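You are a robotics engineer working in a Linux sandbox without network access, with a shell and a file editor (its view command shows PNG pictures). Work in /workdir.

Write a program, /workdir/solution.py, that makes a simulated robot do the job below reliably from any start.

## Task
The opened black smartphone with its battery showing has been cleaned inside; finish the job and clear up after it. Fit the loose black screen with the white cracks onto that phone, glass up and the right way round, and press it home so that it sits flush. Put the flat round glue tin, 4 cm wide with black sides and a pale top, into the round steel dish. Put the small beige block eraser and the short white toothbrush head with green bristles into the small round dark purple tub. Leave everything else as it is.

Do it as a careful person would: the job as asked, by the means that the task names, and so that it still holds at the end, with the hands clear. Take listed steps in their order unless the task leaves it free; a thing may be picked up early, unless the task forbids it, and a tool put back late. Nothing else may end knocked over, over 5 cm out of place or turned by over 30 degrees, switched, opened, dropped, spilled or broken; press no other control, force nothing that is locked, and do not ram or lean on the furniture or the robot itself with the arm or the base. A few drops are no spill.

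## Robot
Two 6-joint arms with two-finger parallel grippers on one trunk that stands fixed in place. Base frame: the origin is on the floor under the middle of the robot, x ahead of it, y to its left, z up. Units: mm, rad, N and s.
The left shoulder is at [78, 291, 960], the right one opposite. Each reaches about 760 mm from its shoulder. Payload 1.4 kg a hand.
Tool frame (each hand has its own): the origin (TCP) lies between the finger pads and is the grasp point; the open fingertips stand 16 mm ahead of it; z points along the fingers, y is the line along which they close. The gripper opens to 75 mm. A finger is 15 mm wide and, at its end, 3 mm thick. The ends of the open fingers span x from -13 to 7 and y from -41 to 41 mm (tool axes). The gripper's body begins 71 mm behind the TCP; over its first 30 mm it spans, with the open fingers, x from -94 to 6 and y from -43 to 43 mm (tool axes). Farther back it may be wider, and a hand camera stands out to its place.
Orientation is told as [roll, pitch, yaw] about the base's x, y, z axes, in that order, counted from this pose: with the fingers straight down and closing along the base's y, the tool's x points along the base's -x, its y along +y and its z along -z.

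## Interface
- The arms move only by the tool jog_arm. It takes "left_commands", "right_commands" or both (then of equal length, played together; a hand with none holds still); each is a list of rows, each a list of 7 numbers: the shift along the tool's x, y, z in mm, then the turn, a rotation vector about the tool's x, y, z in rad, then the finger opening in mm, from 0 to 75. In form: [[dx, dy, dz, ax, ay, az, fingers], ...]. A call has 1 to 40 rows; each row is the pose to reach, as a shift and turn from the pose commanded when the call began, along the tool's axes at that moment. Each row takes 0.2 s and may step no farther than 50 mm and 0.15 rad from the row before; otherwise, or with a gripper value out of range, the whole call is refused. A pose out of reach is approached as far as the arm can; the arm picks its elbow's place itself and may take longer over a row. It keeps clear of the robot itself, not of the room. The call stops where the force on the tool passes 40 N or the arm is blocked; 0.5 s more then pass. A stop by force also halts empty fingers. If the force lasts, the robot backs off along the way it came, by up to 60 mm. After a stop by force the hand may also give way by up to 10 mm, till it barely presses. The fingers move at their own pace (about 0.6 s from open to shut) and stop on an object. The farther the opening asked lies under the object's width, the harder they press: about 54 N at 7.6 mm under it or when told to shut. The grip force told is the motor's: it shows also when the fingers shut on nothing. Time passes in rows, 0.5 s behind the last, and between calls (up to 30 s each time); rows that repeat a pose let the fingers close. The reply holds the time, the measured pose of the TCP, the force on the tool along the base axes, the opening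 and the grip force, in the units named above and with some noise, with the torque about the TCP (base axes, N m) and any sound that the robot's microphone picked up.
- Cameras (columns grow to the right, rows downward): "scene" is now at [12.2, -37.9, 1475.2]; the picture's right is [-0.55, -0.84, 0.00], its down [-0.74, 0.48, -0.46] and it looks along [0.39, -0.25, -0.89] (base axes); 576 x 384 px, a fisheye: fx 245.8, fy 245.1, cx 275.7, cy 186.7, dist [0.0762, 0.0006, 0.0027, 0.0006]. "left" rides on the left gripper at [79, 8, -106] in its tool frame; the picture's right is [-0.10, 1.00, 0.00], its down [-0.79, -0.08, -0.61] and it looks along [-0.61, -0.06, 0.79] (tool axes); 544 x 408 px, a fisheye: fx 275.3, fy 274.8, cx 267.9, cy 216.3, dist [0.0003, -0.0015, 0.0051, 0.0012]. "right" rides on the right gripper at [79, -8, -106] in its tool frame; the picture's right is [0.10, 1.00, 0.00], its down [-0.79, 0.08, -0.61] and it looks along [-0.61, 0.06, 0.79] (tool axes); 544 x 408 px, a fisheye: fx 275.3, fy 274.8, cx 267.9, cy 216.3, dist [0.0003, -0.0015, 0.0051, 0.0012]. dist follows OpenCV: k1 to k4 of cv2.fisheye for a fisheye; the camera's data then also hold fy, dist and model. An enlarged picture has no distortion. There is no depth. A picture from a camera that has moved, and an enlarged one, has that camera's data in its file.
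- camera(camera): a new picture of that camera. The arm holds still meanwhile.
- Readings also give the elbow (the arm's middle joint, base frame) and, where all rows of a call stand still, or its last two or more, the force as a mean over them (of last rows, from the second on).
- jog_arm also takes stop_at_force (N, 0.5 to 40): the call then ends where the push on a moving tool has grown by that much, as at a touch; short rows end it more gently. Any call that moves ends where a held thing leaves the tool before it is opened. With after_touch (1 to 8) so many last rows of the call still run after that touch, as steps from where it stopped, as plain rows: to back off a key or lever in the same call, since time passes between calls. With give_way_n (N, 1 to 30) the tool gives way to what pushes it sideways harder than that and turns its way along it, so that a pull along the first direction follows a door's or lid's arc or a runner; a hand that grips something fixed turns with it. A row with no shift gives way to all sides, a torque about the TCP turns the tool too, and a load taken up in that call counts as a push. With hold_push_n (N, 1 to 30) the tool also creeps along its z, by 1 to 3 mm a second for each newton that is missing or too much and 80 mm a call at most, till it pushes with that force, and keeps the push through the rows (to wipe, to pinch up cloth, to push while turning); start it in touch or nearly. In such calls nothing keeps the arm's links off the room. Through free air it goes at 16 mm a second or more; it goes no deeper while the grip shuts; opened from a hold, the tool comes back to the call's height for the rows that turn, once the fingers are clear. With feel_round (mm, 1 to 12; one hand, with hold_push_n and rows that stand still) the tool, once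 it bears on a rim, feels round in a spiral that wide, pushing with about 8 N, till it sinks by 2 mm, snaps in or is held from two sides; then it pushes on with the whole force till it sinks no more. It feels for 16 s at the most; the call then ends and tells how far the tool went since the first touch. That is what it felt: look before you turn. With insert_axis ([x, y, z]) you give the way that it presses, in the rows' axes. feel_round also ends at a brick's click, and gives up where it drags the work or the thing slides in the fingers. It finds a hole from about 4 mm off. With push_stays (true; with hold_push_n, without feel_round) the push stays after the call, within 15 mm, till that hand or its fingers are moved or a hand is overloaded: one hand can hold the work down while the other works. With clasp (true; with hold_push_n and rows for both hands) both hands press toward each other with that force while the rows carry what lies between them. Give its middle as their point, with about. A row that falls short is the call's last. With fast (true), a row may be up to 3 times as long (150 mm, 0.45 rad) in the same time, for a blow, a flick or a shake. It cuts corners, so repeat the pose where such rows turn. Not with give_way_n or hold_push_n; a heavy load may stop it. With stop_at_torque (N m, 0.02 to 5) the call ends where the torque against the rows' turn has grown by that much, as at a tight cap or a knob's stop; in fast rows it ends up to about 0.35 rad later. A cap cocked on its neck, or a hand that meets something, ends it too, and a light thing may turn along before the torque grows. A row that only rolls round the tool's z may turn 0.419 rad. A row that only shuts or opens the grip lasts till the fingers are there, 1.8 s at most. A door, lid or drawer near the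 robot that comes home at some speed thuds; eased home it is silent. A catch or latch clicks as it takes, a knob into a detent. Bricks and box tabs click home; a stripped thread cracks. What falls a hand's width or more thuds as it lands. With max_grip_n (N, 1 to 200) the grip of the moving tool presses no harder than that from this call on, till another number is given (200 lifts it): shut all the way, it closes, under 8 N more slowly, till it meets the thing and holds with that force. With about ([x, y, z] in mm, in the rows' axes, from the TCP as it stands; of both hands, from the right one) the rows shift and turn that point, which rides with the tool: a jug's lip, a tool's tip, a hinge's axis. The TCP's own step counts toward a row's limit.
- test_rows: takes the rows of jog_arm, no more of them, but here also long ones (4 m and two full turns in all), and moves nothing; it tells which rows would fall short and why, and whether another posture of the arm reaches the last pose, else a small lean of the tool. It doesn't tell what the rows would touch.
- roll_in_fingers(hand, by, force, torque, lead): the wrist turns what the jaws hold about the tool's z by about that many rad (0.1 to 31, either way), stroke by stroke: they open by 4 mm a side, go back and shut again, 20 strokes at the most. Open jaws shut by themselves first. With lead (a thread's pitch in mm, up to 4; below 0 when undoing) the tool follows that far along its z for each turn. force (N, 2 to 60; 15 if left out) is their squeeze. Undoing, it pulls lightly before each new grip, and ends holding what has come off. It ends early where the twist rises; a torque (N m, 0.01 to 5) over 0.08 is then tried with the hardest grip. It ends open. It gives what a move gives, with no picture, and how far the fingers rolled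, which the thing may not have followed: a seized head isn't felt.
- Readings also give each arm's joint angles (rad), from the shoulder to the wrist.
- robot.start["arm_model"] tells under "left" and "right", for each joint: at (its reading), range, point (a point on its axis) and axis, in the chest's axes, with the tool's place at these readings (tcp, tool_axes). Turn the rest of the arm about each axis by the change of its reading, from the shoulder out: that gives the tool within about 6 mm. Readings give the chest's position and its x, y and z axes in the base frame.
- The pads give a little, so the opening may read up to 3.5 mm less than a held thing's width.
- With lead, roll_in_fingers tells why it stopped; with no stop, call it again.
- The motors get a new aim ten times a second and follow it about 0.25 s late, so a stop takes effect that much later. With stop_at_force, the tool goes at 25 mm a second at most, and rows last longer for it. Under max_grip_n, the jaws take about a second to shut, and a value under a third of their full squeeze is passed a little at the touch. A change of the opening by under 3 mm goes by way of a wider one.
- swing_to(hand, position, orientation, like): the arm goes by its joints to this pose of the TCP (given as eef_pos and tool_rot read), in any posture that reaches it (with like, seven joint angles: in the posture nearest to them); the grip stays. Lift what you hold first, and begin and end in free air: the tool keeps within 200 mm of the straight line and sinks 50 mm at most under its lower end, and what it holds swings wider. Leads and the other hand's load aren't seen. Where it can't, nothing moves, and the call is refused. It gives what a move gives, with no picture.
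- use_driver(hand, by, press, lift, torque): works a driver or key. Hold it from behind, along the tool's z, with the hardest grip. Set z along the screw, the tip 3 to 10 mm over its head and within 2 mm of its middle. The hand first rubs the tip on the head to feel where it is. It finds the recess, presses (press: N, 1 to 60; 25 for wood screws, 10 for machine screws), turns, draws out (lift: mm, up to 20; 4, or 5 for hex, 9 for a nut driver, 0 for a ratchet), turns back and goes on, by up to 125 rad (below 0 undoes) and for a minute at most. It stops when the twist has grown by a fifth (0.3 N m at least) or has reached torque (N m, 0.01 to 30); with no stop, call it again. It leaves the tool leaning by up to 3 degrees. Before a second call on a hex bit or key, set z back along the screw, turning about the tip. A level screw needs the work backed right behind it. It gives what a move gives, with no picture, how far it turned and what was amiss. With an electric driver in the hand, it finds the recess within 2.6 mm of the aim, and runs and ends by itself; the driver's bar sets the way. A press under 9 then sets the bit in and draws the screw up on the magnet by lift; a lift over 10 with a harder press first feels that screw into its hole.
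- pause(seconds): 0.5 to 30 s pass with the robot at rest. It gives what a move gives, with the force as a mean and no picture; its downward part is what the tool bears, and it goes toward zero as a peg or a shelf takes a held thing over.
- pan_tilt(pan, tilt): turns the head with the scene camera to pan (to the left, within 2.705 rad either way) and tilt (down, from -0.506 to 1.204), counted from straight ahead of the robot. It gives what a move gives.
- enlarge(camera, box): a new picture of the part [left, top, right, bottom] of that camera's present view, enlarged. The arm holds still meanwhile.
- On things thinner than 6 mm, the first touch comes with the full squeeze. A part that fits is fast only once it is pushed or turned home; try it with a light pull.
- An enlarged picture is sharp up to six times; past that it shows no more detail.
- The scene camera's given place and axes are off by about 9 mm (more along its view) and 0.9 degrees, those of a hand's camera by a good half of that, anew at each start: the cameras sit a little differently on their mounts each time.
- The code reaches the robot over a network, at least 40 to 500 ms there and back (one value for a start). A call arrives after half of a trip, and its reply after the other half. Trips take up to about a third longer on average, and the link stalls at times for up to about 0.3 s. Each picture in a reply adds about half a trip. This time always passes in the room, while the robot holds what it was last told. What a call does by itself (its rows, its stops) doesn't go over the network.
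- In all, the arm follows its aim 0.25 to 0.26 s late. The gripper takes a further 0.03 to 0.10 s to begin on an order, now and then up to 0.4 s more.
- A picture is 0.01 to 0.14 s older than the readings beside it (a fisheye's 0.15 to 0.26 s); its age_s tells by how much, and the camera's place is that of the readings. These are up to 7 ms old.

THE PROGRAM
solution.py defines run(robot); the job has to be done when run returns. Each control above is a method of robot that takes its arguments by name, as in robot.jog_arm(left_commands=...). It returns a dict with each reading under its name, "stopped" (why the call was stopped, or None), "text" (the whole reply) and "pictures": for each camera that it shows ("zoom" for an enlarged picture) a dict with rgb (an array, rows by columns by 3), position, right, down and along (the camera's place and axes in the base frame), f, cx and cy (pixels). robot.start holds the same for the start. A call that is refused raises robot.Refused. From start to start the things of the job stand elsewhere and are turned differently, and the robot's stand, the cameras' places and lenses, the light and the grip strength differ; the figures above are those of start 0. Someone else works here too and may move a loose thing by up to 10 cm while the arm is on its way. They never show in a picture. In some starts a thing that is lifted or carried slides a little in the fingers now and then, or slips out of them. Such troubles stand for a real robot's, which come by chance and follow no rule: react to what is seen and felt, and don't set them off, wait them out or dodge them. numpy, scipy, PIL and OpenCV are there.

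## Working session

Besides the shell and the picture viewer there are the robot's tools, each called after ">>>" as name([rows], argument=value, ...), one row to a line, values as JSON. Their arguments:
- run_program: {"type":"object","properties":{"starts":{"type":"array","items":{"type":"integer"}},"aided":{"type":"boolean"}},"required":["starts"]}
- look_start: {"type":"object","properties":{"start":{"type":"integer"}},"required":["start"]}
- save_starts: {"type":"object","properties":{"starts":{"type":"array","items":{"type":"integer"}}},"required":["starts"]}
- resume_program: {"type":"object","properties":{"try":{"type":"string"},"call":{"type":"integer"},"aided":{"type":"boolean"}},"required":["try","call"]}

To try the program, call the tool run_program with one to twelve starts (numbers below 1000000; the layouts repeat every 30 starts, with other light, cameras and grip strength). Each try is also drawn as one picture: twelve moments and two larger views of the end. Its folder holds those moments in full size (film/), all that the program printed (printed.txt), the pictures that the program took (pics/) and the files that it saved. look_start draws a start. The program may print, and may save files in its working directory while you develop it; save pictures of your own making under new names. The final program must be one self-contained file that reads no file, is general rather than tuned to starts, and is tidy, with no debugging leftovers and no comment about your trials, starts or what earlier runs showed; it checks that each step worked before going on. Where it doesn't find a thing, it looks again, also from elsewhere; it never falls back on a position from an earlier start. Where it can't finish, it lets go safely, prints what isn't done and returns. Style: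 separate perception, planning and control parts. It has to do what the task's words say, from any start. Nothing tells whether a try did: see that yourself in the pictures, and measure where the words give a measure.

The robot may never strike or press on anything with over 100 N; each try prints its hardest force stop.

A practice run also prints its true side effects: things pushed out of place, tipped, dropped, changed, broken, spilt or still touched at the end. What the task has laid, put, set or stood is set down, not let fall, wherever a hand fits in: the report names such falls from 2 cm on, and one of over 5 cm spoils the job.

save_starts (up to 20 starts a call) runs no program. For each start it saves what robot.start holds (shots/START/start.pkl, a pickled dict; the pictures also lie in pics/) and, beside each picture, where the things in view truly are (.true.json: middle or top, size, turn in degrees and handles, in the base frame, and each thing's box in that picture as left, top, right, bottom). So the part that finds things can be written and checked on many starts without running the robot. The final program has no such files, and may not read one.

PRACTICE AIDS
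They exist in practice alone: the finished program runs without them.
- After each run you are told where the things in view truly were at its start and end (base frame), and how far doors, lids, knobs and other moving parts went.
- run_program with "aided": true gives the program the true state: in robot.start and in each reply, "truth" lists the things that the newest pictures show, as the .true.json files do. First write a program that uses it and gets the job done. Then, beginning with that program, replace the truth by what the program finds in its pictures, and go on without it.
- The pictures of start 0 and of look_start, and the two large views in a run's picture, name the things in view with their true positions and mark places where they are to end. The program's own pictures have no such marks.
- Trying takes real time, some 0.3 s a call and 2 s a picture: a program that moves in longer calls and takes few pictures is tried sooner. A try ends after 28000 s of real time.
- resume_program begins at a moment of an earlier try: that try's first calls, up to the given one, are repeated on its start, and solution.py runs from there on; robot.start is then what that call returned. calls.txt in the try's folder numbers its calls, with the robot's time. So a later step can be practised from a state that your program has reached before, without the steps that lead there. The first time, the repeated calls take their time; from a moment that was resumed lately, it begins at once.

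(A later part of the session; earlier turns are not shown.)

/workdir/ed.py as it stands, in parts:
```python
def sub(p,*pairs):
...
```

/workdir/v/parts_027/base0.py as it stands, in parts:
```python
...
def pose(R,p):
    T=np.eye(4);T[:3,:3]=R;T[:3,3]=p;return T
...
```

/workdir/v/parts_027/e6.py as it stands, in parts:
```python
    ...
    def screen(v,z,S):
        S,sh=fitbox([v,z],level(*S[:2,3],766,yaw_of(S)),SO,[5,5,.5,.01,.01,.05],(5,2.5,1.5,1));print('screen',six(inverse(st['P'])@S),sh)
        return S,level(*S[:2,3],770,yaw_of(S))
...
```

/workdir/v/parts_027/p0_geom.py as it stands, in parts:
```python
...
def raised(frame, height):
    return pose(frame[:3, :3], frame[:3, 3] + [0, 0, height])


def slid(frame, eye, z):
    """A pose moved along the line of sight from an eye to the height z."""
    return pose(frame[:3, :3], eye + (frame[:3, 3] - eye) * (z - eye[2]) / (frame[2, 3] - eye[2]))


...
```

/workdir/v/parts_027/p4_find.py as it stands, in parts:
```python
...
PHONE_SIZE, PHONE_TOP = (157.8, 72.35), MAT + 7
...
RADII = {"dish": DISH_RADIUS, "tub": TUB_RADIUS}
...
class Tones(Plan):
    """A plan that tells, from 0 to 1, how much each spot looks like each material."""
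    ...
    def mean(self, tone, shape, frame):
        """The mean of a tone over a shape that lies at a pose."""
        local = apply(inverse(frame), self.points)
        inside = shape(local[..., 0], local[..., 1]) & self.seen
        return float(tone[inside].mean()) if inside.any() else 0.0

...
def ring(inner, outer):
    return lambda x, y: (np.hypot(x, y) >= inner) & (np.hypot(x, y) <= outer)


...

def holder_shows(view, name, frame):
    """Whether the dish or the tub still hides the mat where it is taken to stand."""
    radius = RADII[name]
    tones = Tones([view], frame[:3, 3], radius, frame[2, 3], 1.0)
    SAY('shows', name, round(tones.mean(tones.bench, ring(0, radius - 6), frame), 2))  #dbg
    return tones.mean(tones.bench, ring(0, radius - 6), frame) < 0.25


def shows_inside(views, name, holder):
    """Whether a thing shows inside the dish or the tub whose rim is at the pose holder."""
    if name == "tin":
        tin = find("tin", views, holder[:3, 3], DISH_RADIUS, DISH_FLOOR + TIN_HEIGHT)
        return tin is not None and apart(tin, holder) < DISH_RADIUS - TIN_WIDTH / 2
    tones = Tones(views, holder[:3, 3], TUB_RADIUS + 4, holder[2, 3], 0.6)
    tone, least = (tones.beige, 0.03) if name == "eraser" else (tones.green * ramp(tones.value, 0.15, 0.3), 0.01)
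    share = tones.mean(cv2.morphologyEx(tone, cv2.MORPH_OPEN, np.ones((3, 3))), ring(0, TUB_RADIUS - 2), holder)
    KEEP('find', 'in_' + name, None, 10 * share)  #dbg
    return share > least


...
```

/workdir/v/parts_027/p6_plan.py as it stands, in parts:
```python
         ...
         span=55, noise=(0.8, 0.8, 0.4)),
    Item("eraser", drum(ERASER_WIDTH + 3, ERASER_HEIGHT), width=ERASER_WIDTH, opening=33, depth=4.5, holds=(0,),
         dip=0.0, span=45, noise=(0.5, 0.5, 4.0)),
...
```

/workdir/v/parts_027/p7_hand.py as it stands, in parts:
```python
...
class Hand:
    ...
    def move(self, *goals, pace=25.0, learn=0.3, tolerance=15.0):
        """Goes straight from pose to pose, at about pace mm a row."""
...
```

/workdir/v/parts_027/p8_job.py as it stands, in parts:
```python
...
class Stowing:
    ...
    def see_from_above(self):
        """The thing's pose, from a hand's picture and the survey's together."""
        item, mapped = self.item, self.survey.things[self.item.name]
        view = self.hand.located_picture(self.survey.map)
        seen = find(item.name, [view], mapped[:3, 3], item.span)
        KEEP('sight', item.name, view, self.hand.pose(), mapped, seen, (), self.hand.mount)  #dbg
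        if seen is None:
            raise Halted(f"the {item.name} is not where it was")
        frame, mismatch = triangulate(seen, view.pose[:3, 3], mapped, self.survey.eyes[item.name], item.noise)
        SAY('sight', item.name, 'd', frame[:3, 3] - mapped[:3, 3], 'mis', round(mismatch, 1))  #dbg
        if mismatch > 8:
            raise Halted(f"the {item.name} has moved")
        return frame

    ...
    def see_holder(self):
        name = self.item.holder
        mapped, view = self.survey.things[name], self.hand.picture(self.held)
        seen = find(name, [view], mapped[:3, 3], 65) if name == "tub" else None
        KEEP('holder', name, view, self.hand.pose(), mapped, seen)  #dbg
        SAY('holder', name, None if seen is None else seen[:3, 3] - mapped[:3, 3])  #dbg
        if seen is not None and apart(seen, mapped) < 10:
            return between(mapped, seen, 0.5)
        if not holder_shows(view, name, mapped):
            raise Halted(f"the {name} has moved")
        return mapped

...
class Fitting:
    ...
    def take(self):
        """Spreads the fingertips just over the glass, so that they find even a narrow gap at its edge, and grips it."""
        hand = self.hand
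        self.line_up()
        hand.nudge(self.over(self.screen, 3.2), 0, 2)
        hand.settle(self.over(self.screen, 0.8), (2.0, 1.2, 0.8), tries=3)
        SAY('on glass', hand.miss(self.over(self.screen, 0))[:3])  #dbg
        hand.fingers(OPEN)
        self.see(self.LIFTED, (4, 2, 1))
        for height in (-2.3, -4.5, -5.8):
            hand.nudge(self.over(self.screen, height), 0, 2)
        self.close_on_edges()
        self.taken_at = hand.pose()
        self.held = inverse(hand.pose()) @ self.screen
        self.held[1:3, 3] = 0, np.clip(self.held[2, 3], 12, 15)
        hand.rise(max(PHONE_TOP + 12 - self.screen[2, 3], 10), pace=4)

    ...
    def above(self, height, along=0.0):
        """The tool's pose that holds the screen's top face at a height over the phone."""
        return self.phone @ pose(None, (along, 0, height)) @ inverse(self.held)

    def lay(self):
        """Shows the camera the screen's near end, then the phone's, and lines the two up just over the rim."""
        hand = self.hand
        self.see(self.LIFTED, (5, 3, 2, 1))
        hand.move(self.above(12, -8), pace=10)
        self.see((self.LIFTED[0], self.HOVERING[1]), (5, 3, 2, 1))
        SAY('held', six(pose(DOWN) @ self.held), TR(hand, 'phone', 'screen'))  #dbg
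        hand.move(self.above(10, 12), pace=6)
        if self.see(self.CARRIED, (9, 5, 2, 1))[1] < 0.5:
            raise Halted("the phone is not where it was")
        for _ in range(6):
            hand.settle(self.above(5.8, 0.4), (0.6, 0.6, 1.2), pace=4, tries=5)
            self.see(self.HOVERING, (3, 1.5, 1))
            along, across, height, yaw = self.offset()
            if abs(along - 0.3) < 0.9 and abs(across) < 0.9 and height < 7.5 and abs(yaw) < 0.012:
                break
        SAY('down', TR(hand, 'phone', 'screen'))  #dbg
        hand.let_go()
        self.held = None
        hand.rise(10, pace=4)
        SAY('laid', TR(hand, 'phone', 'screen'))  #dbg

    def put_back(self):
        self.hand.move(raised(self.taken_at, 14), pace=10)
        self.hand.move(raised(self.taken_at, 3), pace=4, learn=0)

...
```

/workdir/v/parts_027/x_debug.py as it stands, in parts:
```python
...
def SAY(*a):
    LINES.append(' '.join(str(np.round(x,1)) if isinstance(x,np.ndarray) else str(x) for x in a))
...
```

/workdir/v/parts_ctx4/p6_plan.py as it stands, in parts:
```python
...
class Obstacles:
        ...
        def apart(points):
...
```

View /workdir/v/m.png

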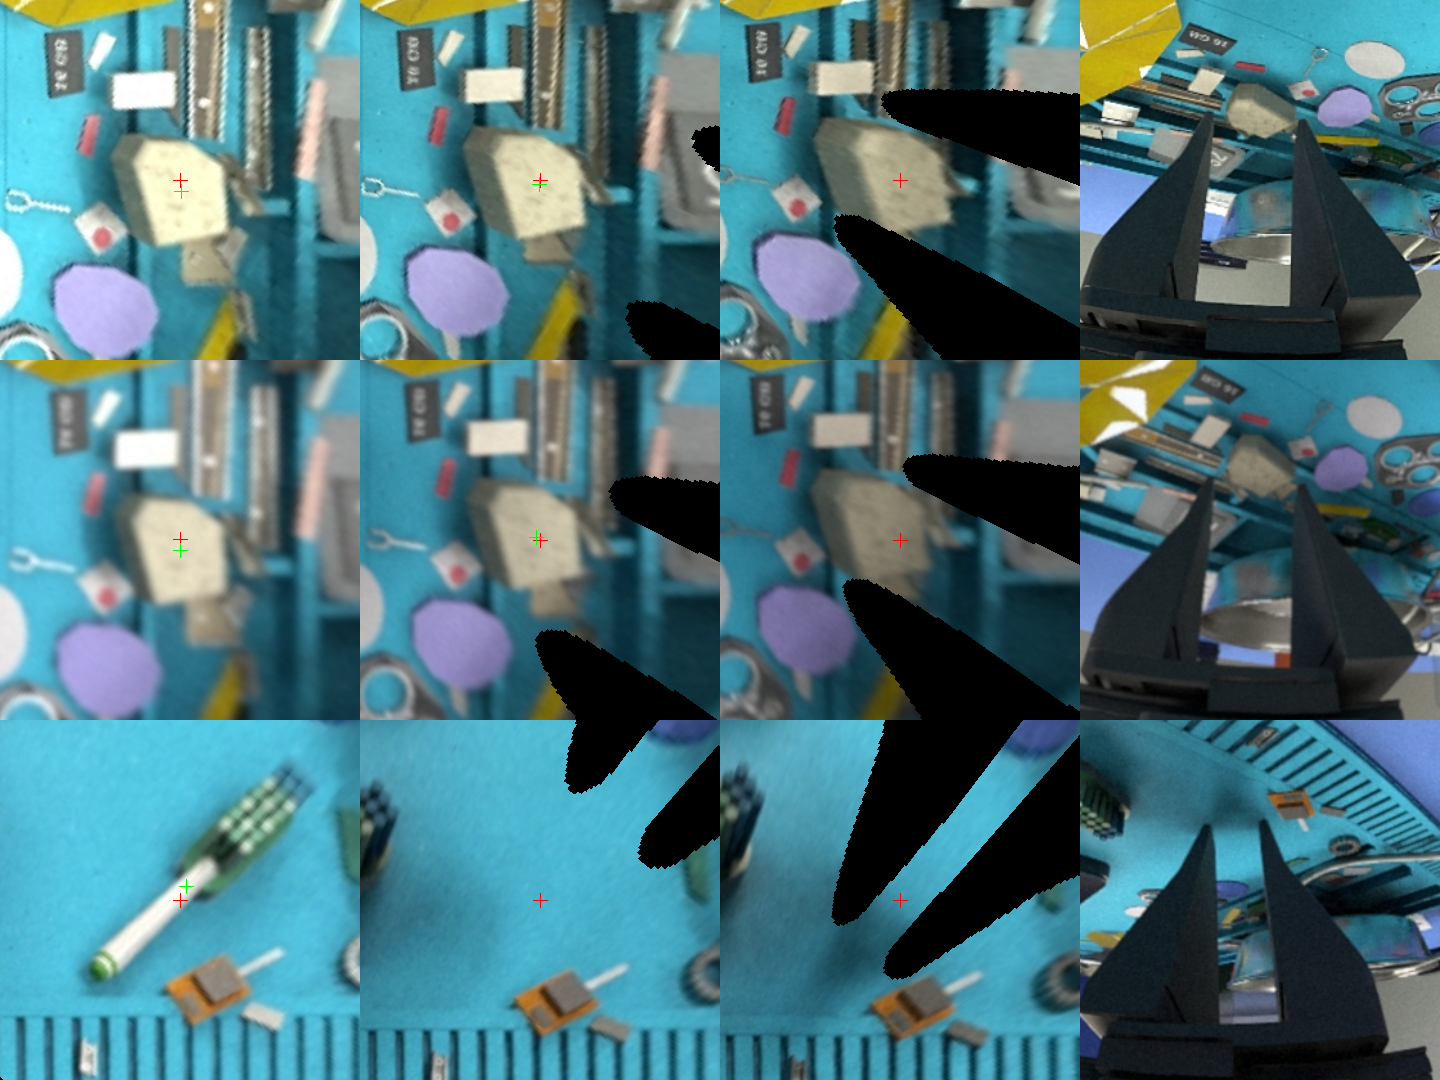

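```bash
cd /workdir && grep -h -E '^lowered.*tin=' runs/027*/say.txt | sed -E 's/low ([0-9]+\.[0-9])[0-9]*/low \1/' | cut -c1-170; grep -h -E '^lowered.*(eraser|brush)=' runs/027*/say.txt | sed -E 's/low ([0-9]+\.[0-9])[0-9]*/low \1/' | cut -c1-170; grep -h -A1 -E '^PLAN (tin|eraser|brush)' runs/027*/say.txt | grep PLAN | sed 's/np.float64//' | sort | uniq -c | awk '{$2="";printf "%s;",$0}'; cat > a.py <<'E'
from ed import sub
sub('parts/p4_find.py',
(("def holder_shows(","def shows_inside("),'''def bare(view, frame, radius):
    """The share of a disc round a pose that shows nothing but the mat."""
    tones = Tones([view], frame[:3, 3], radius + 4, frame[2, 3], 1.0)
    SAY('bare', round(tones.mean(tones.bench, ring(0, radius), frame), 2))  #dbg
    return tones.mean(tones.bench, ring(0, radius), frame)


'''))
sub('parts/p6_plan.py',
("opening=33, depth=4.5, holds=(0,)","opening=33, depth=5.0, holds=(-3.5,)"))
sub('parts/p8_job.py',
('''        if seen is None:
            SAY('close: not seen')  #dbg
            return frame
        seen = slid(seen, view.pose[:3, 3], frame[2, 3])
        SAY('close', seen[:3, 3] - frame[:3, 3])  #dbg
        if apart(seen, frame) > 10:
''','''        SAY('close: not seen' if seen is None else 'close %s' % (seen[:3, 3] - frame[:3, 3]).round(1))  #dbg
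        seen = frame if seen is None else slid(seen, view.pose[:3, 3], frame[2, 3])
        if apart(seen, frame) > 10 or bare(view, seen, 4) > 0.7:
'''),
("if not holder_shows(view, name, mapped):","if bare(view, mapped, RADII[name] - 6) > 0.25:"),
("max(PHONE_TOP + 12 - self.screen[2, 3], 10)","max(PHONE_TOP + 15 - self.screen[2, 3], 12)"),
("hand.move(self.above(12, -8), pace=10)","hand.move(self.above(16, -8), pace=10)"),
("hand.move(self.above(10, 12), pace=6)","hand.move(self.above(12, 12), pace=6)"),
("raised(self.taken_at, 14), pace=10)","raised(self.taken_at, 19), pace=10)"))
E
python3 a.py; ./mk.sh
```

```text
lowered [ 0.8 -0.1 -1.3] [636.8 -25.6 790.6] low 784.9 tin=([646, -25, 790], -169, 0, [784, 796]) dish=([658, -15, 791], -90, 0, [770, 812])
lowered [ 0.5  0.3 -0.4] [655.4 -36.1 799.8] low 785.7 tin=([640, -25, 798], -103, 25, [781, 816]) dish=([658, -15, 791], -90, 0, [770, 812])
lowered [-1.3 -0.7 -1.7] [649.2  36.7 793.4] low 787.6 tin=([649, 38, 790], -120, 0, [784, 796]) dish=([658, 35, 791], -90, 0, [770, 812])
lowered [ 1.  -0.6  0.1] [636.3  38.8 799.9] low 785.9 tin=([637, 41, 799], -142, 25, [782, 816]) dish=([658, 35, 791], -90, 0, [770, 812])
lowered [-4.3 -0.1 -1.5] [659.3  36.6 798.2] low 789.5 tin=([647, 28, 793], -141, 10, [784, 803]) dish=([658, 35, 791], -90, 0, [770, 812])
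lowered [ 0.7 -0.2 -1.1] [592.8  38.9 795.1] low 786.5 tin=([588, 42, 797], -154, 8, [787, 807]) dish=([608, 35, 791], -90, 0, [770, 812])
lowered [-5.6  0.2 -2.1] [659.2  88.2 802. ] low 790.2 tin=([644, 87, 794], -144, 12, [783, 806]) dish=([658, 85, 791], -90, 0, [770, 812])
lowered [-1.4 -0.6 -0.3] [574.1 101.1 795.9] low 784.5 tin=([588, 90, 798], -143, 17, [784, 812]) dish=([608, 85, 791], -90, 0, [770, 812])
lowered [ 0.6 -0.6  0.5] [372.1  36.7 777.5] low 770.9 eraser=([379, 38, 778], -38, 7, [772, 784]) tub=([383, 43, 781], -5, 0, [765, 797])
lowered [ 0.8  0.3 -0.6] [365.4  46.2 799.1] low 778.0 brush=([382, 46, 795], -40, 28, [775, 816]) tub=([383, 43, 781], -5, 0, [765, 797])
lowered [ 0.4 -0.5 -0.4] [400.6  37.1 776.2] low 769.5 eraser=([390, 47, 778], -58, 9, [771, 785]) tub=([390, 49, 780], -90, 2, [763, 797])
lowered [-0.2  0.7  0.8] [394.2  41.5 800.4] low 779.4 brush=([390, 52, 799], -36, 29, [778, 820]) tub=([390, 49, 780], -90, 2, [763, 797])
lowered [ 0.3 -0.4 -0.4] [382.1  92.5 775.6] low 769.1 eraser=([382, 86, 778], -56, 19, [769, 787]) tub=([383, 92, 781], 170, 2, [763, 798])
lowered [1.7 0.9 0.1] [380.3  91.6 796.5] low 771.8 brush=([389, 89, 794], -33, 35, [771, 817]) tub=([386, 90, 781], 173, 2, [763, 798])
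lowered [ 0.7 -0.8 -0.6] [383.4  95.3 776.2] low 769.6 eraser=([392, 96, 775], -64, 6, [770, 781]) tub=([390, 99, 780], -90, 2, [763, 797])
lowered [ 1.5  0.4 -1.2] [381.9  94.5 798. ] low 773.5 brush=([397, 98, 793], -30, 41, [768, 817]) tub=([393, 97, 780], -85, 2, [763, 797])
lowered [-1.4 -0.9 -0.7] [384.8  92.4 778. ] low 771.6 eraser=([379, 85, 778], -62, 8, [772, 785]) tub=([376, 87, 780], 90, 2, [763, 797])
lowered [0.1 0.4 0.3] [385.1  92.4 796.8] low 772.3 brush=([381, 85, 795], -35, 35, [771, 818]) tub=([377, 87, 780], 91, 2, [763, 797])
lowered [-0.9 -0.4 -0.5] [339.7  88.1 777.9] low 771.3 eraser=([340, 92, 775], -81, 10, [767, 782]) tub=([337, 93, 781], -21, 2, [763, 798])
lowered [ 3.3  0.5 -0.7] [333.9  91.9 798.1] low 773.4 brush=([340, 92, 794], -37, 35, [770, 817]) tub=([338, 93, 781], -21, 4, [763, 800])
lowered [ 0.1 -0.2  0.5] [402.3 150.1 781.4] low 773.1 eraser=([389, 150, 782], -91, 22, [772, 792]) tub=([390, 149, 780], -90, 2, [763, 797])
lowered [0.1 0.  0.6] [393.6 152.9 799.4] low 774.9 brush=([389, 150, 796], -24, 35, [773, 819]) tub=([390, 149, 780], -90, 2, [763, 797])
lowered [-1.8 -1.3 -2.8] [322.  164.2 777.9] low 771.4 eraser=([348, 156, 774], -29, 3, [769, 779]) tub=([340, 150, 780], -90, 2, [763, 797])
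lowered [ 0.7  0.9 -1.3] [315.4 171.3 799.1] low 778.0 brush=([339, 153, 796], -52, 28, [776, 816]) tub=([340, 150, 780], -90, 2, [763, 797])
1  brush ('left', 0, 0.2, 0);1  brush ('left', 0, 0.35, 0);8  brush ('left', 0, 0.5, 0);1  eraser ('left', (-0.53), 0.6, 0);1  eraser ('left', (-0.88), 0.5, 0);1  eraser ('right', (0.35), 0.5, 0);1  eraser ('right', (0.36), 0.35, 0);1  eraser ('right', (0.36), 0.5, 0);1  eraser ('right', (0.37), 0.5, 0);1  eraser ('right', (0.42), 0.5, 0);2  eraser ('right', (0.44), 0.5, 0);1  eraser ('right', (0.47), 0.35, 0);1  tin ('left', (-0.47), 0.7, 0);1  tin ('left', (-0.49), 0.35, 0);1  tin ('left', (-1.57), 0.7, 0);1  tin ('left', (0.53), 0.2, 0);1  tin ('left', (0.57), 0.2, 0);1  tin ('left', (0.63), 0.35, 0);1  tin ('left', (0.65), 0.35, 0);1  tin ('left', (0.74), 0.5, 0);1  tin ('left', (0.76), 0.78, 0);1  tin ('right', (0.71), 0.35, 0);1  tin ('right', (1.35), 0.7, 0);1  tin ('right', (1.9), 0.78, 0);
```

```bash
cd /workdir && ls && wc -l parts/* && cat mk.sh && cat parts/p0_geom.py parts/p1_view.py parts/p2_outline.py
```

```text
__pycache__
a.py
b.py
brief.sh
dev.py
ed.py
mk.sh
mont.py
parts
pics
runs
shots
solution.py
start0
t1.py
t10.py
t11.py
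t2.py
t3.py
t4.py
t5.py
t6.py
t7.py
t8.py
t9.py
tab.py
tplan.py
v
   101 parts/base0.py
    21 parts/e1.py
    32 parts/e2.py
    27 parts/e3.py
    36 parts/e4.py
    72 parts/e5.py
    88 parts/e6.py
    34 parts/e7.py
    20 parts/e8.py
    90 parts/p0_geom.py
    95 parts/p1_view.py
   119 parts/p2_outline.py
   139 parts/p3_locate.py
   367 parts/p4_find.py
    95 parts/p5_arm.py
   254 parts/p6_plan.py
   266 parts/p7_hand.py
   404 parts/p8_job.py
    44 parts/x_debug.py
  2304 total
#!/bin/bash
cd /workdir; cat parts/p[0-9]*.py parts/x_debug.py "$@" > solution.py; python3 -m py_compile solution.py
import copy
import itertools
from dataclasses import dataclass

import cv2
import numpy as np
from scipy.ndimage import gaussian_filter1d, map_coordinates
from scipy.optimize import least_squares, linprog
from scipy.spatial.transform import Rotation


# ======================================================================
# Geometry
# ======================================================================

DOWN = np.diag([-1.0, 1.0, -1.0])


def pose(rotation=None, position=(0, 0, 0)):
    result = np.eye(4)
    if rotation is not None:
        result[:3, :3] = rotation
    result[:3, 3] = position
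    return result


def inverse(frame):
    return pose(frame[:3, :3].T, -frame[:3, :3].T @ frame[:3, 3])


def turn(vector):
    return cv2.Rodrigues(np.asarray(vector, float))[0]


def turn_vector(rotation):
    return Rotation.from_matrix(rotation).as_rotvec()


def step(six):
    """The pose made of a shift (first three numbers) and a rotation vector."""
    return pose(turn(six[3:]), six[:3])


def apply(frame, points):
    return np.asarray(points, float) @ frame[:3, :3].T + frame[:3, 3]


def level(x, y, z, yaw=0.0):
    return pose(turn([0, 0, yaw]), (x, y, z))


def raised(frame, height):
    return pose(frame[:3, :3], frame[:3, 3] + [0, 0, height])


def slid(frame, eye, z):
    """A pose moved along the line of sight from an eye to the height z."""
    return pose(frame[:3, :3], eye + (frame[:3, 3] - eye) * (z - eye[2]) / (frame[2, 3] - eye[2]))


def apart(a, b):
    """How far apart two poses are in the plan."""
    return float(np.linalg.norm(a[:2, 3] - b[:2, 3]))


def distance(a, b):
    """How far apart two poses are, in mm; a turn counts as the sweep of a long lever."""
    return max(np.linalg.norm(b[:3, 3] - a[:3, 3]), 250 * np.linalg.norm(turn_vector(b[:3, :3] @ a[:3, :3].T)))


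def between(a, b, part):
    spin = turn_vector(b[:3, :3] @ a[:3, :3].T)
    return pose(turn(spin * part) @ a[:3, :3], a[:3, 3] + (b[:3, 3] - a[:3, 3]) * part)


def yaw_of(frame):
    return float(np.arctan2(frame[1, 0], frame[0, 0]))


def wrap(angle, period=2 * np.pi):
    return (angle + period / 2) % period - period / 2


def heading(angle):
    return np.array([np.cos(angle), np.sin(angle), 0.0])


def pointing(yaw, tilt=0.0, lean=0.0):
    """Tool axes: fingers down, tilted forward about the closing line, leant sideways, then yawed."""
    return turn([0, 0, yaw]) @ turn([lean, 0, 0]) @ turn([0, -tilt, 0]) @ DOWN


# ======================================================================
# Perception: cameras
# ======================================================================

class View:
    """A picture with its lens and the camera's pose."""

    def __init__(self, picture):
        self.rgb = np.asarray(picture["rgb"], np.uint8)
        self.focal = np.array([picture["f"], picture.get("fy", picture["f"])], float)
        self.dist = picture.get("dist") if picture.get("model") == "fisheye" else None
        self.centre = np.array([picture["cx"], picture["cy"]], float) - (0 if self.dist is None else 0.5)
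        axes = np.array([picture["right"], picture["down"], picture["along"]], float).T
        self.pose = pose(Rotation.from_matrix(axes).as_matrix(), picture["position"])
        self.usable = np.ones(self.rgb.shape[:2], np.uint8)

    def counted_from(self, frame):
        """The same view, with its pose told in the axes of another pose."""
        view = copy.copy(self)
        view.pose = inverse(frame) @ self.pose
        return view

    def _bend(self, angle):
        return 1 + sum(k * angle ** (2 * i + 2) for i, k in enumerate(self.dist))

    def pixels(self, local):
        """Pixels of points given in the camera's own axes."""
        if self.dist is None:
            flat = local[..., :2] / np.maximum(local[..., 2:], 1e-3)
        else:
            radius = np.maximum(np.hypot(local[..., 0], local[..., 1]), 1e-9)
            angle = np.arctan2(radius, local[..., 2])
            flat = local[..., :2] * (angle * self._bend(angle) / radius)[..., None]
        return flat * self.focal + self.centre

    def project(self, points):
        return self.pixels(apply(inverse(self.pose), points))

    def rays(self, pixels):
        """Unit directions of pixels in the camera's own axes."""
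        flat = (np.asarray(pixels, float) - self.centre) / self.focal
        radius = np.maximum(np.linalg.norm(flat, axis=-1, keepdims=True), 1e-9)
        if self.dist is None:
            angle = np.arctan(radius)
        else:
            angle = radius
            for _ in range(12):
                angle = radius / self._bend(angle)
        return np.concatenate([flat / radius * np.sin(angle), np.cos(angle)], axis=-1)

    def on_plane(self, pixels, z):
        rays = self.rays(pixels) @ self.pose[:3, :3].T
        return self.pose[:3, 3] + rays * ((z - self.pose[2, 3]) / rays[..., 2])[..., None]

    def sees(self, pixels):
        height, width = self.usable.shape
        u, v = np.round(np.clip(pixels, -1, 1e4)).astype(int).T
        inside = (u > 0) & (u < width - 1) & (v > 0) & (v < height - 1)
        return inside & (self.usable[np.clip(v, 0, height - 1), np.clip(u, 0, width - 1)] > 0)

    def colours(self, pixels):
        where = [pixels[..., 1], pixels[..., 0]]
        return np.stack([map_coordinates(self.rgb[..., c], where, order=1, mode="nearest", output=float)
                         for c in range(3)], axis=-1)


class Plan:
    """The bench as seen from straight above: views laid out on the level plane at height z."""

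    def __init__(self, views, centre, half, z, grain):
        self.z, self.grain = z, grain
        half = np.broadcast_to(half, 2)
        self.origin = np.asarray(centre[:2], float) - half
        columns, rows = np.round(2 * half / grain).astype(int)
        self.points = self.places(np.stack(np.meshgrid(np.arange(columns), np.arange(rows)), axis=-1))
        total, weights = np.zeros((rows, columns, 3), np.float32), np.zeros((rows, columns), np.float32)
        for view in views:
            pixels = view.project(self.points).astype(np.float32)
            inside = cv2.distanceTransform(np.pad(view.usable, 1), cv2.DIST_L2, 3)[1:-1, 1:-1]
            weight = cv2.remap(np.clip(inside - 2, 0, 25), pixels, None, cv2.INTER_LINEAR)
            span = np.median(np.linalg.norm(np.diff(pixels, axis=1), axis=2)[weight[:, 1:] > 0]) if weight[:, 1:].any() else 0
            rgb = cv2.GaussianBlur(view.rgb, (0, 0), 0.4 * span) if span > 1.3 else view.rgb
            total += cv2.remap(rgb, pixels, None, cv2.INTER_LINEAR) * weight[..., None]
            weights += weight
        self.seen = weights > 0
        self.rgb = total / np.maximum(weights, 1e-6)[..., None]

    def places(self, cells):
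        flat = self.origin + np.asarray(cells, float) * self.grain
        return np.concatenate([flat, np.full(flat.shape[:-1] + (1,), self.z)], axis=-1)

    def cells(self, points):
        return (np.asarray(points, float)[..., :2] - self.origin) / self.grain


# ======================================================================
# Perception: fitting known outlines to edges
# ======================================================================

class Outline:
    """Points along a thing's visible edges, with the way along and the way out at each."""

    def __init__(self, points, along, outward):
        self.points, self.along, self.outward = (np.asarray(a, float) for a in (points, along, outward))

    @classmethod
    def polyline(cls, corners, outward, spacing=1.5):
        points, along = [], []
        for a, b in zip(np.asarray(corners, float), np.asarray(corners, float)[1:]):
            count = max(1, int(np.linalg.norm(b - a) / spacing))
            points += [a + (b - a) * (i + 0.5) / count for i in range(count)]
            along += [(b - a) / np.linalg.norm(b - a)] * count
        return cls(points, along, [outward] * len(points))

    @classmethod
    def ellipse(cls, length, width, count=96):
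        angle = np.linspace(0, 2 * np.pi, count, endpoint=False)
        c, s, zero = np.cos(angle), np.sin(angle), np.zeros(count)
        return cls(np.c_[c * length / 2, s * width / 2, zero], np.c_[-s, c, zero], np.c_[c, s, zero])

    @classmethod
    def rectangle(cls, length, width, corner):
        """A rectangle with rounded corners."""
        a, b = length / 2, width / 2
        arcs = cls.ellipse(2 * corner, 2 * corner, 64)
        arcs.points += np.sign(arcs.outward + 1e-9) * [a - corner, b - corner, 0]
        parts = [arcs]
        for sign in (1, -1):
            parts.append(cls.polyline([(corner - a, sign * b, 0), (a - corner, sign * b, 0)], (0, sign, 0), 2.0))
            parts.append(cls.polyline([(sign * a, corner - b, 0), (sign * a, b - corner, 0)], (sign, 0, 0), 1.0))
        return cls.joined(parts)

    @classmethod
    def joined(cls, parts):
        return cls(*(np.vstack([getattr(p, name) for p in parts]) for name in ("points", "along", "outward")))

    def where(self, keep):
        return Outline(self.points[keep], self.along[keep], self.outward[keep])


@dataclass
class Edges:
    """What a view shows near each point of an outline."""

    pixels: np.ndarray
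    normals: np.ndarray
    scale: np.ndarray     # pixels to a mm, along the normal
    noise: np.ndarray     # in pixels
    seen: np.ndarray
    found: np.ndarray


def find_edges(view, outline, frame, reach, outside):
    """Seeks the edge within reach mm of an outline at a pose; outside rates colours higher beyond the thing."""
    spot = view.project(apply(frame, outline.points))
    along = view.project(apply(frame, outline.points + 0.2 * outline.along)) - spot
    along /= np.linalg.norm(along, axis=1, keepdims=True) + 1e-9
    normal = along[:, ::-1] * [1, -1]
    scale = 5 * np.sum(normal * (view.project(apply(frame, outline.points + 0.2 * outline.outward)) - spot), axis=1)
    normal *= np.where(scale < 0, -1, 1)[:, None]
    reach = max(2.0, reach * view.focal[0] / np.linalg.norm(apply(frame, outline.points) - view.pose[:3, 3], axis=1).mean())
    offsets = np.arange(-reach - 3, reach + 3.01, 0.5)
    lines = spot[:, None] + offsets[:, None] * normal[:, None]
    colours = np.mean([view.colours(lines + side * along[:, None]) for side in (-1.2, 0, 1.2)], axis=0)
    slope = gaussian_filter1d(outside(colours), 2.0, axis=1, order=1)
    nearness = np.where(np.abs(offsets) <= reach, 1 - 0.5 * (offsets / reach) ** 2, 0)
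    best = np.clip(np.argmax(slope * nearness, axis=1), 1, len(offsets) - 2)
    rows = np.arange(len(best))
    before, peak, after = slope[rows, best - 1], slope[rows, best], slope[rows, best + 1]
    shift = np.clip(0.5 * (before - after) / np.minimum(before - 2 * peak + after, -1e-6), -1, 1)
    edge = spot + (offsets[best] + 0.5 * shift)[:, None] * normal
    seen = view.sees(spot) & view.sees(edge)
    return Edges(edge, normal, np.abs(scale), np.full(len(edge), max(0.4, 0.1 * reach)), seen, seen & (peak > 1.5))


def robust_fit(misses, change, spread):
    """Refines the numbers that make misses, counted in their own errors, small; wild ones hardly count."""
    for _ in range(4):
        weight = 1 / (3 * (1 + (misses(change) / 2) ** 2))
        change = least_squares(lambda x: np.r_[misses(x) * weight, x / spread], change, x_scale=spread, max_nfev=3).x
    return change


def fit_outline(sightings, frame, spread, reaches, outside):
    """Moves a thing's pose till its outline lies on the edges in (view, outline) pairs.

    spread says how far the pose may be off, as a shift and turn in the thing's own axes;
    reaches are the search widths in mm. Returns the pose and the share of the outline found.
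    """
    change, share = np.zeros(6), 0.0
    for reach in reaches:
        edges = [find_edges(view, outline, frame @ step(change), reach, outside) for view, outline in sightings]
        noise = np.concatenate([edge.noise[edge.found] for edge in edges])
        if len(noise) < 12:
            return frame, 0.0

        def misses(six):
            return np.concatenate([
                np.sum((view.project(apply(frame @ step(six), outline.points)) - edge.pixels) * edge.normals, axis=1)[edge.found]
                for (view, outline), edge in zip(sightings, edges)])

        change = robust_fit(lambda six: misses(six) / noise, change, np.asarray(spread, float))
        share = float(np.sum(np.abs(misses(change)) < 1.2) / sum(edge.seen.sum() for edge in edges))
    return frame @ step(change), share


def brightness(colours):
    return colours.mean(axis=-1)


def cyanness(colours):
    return (colours[..., 1] + colours[..., 2]) / 2 - colours[..., 0]
```

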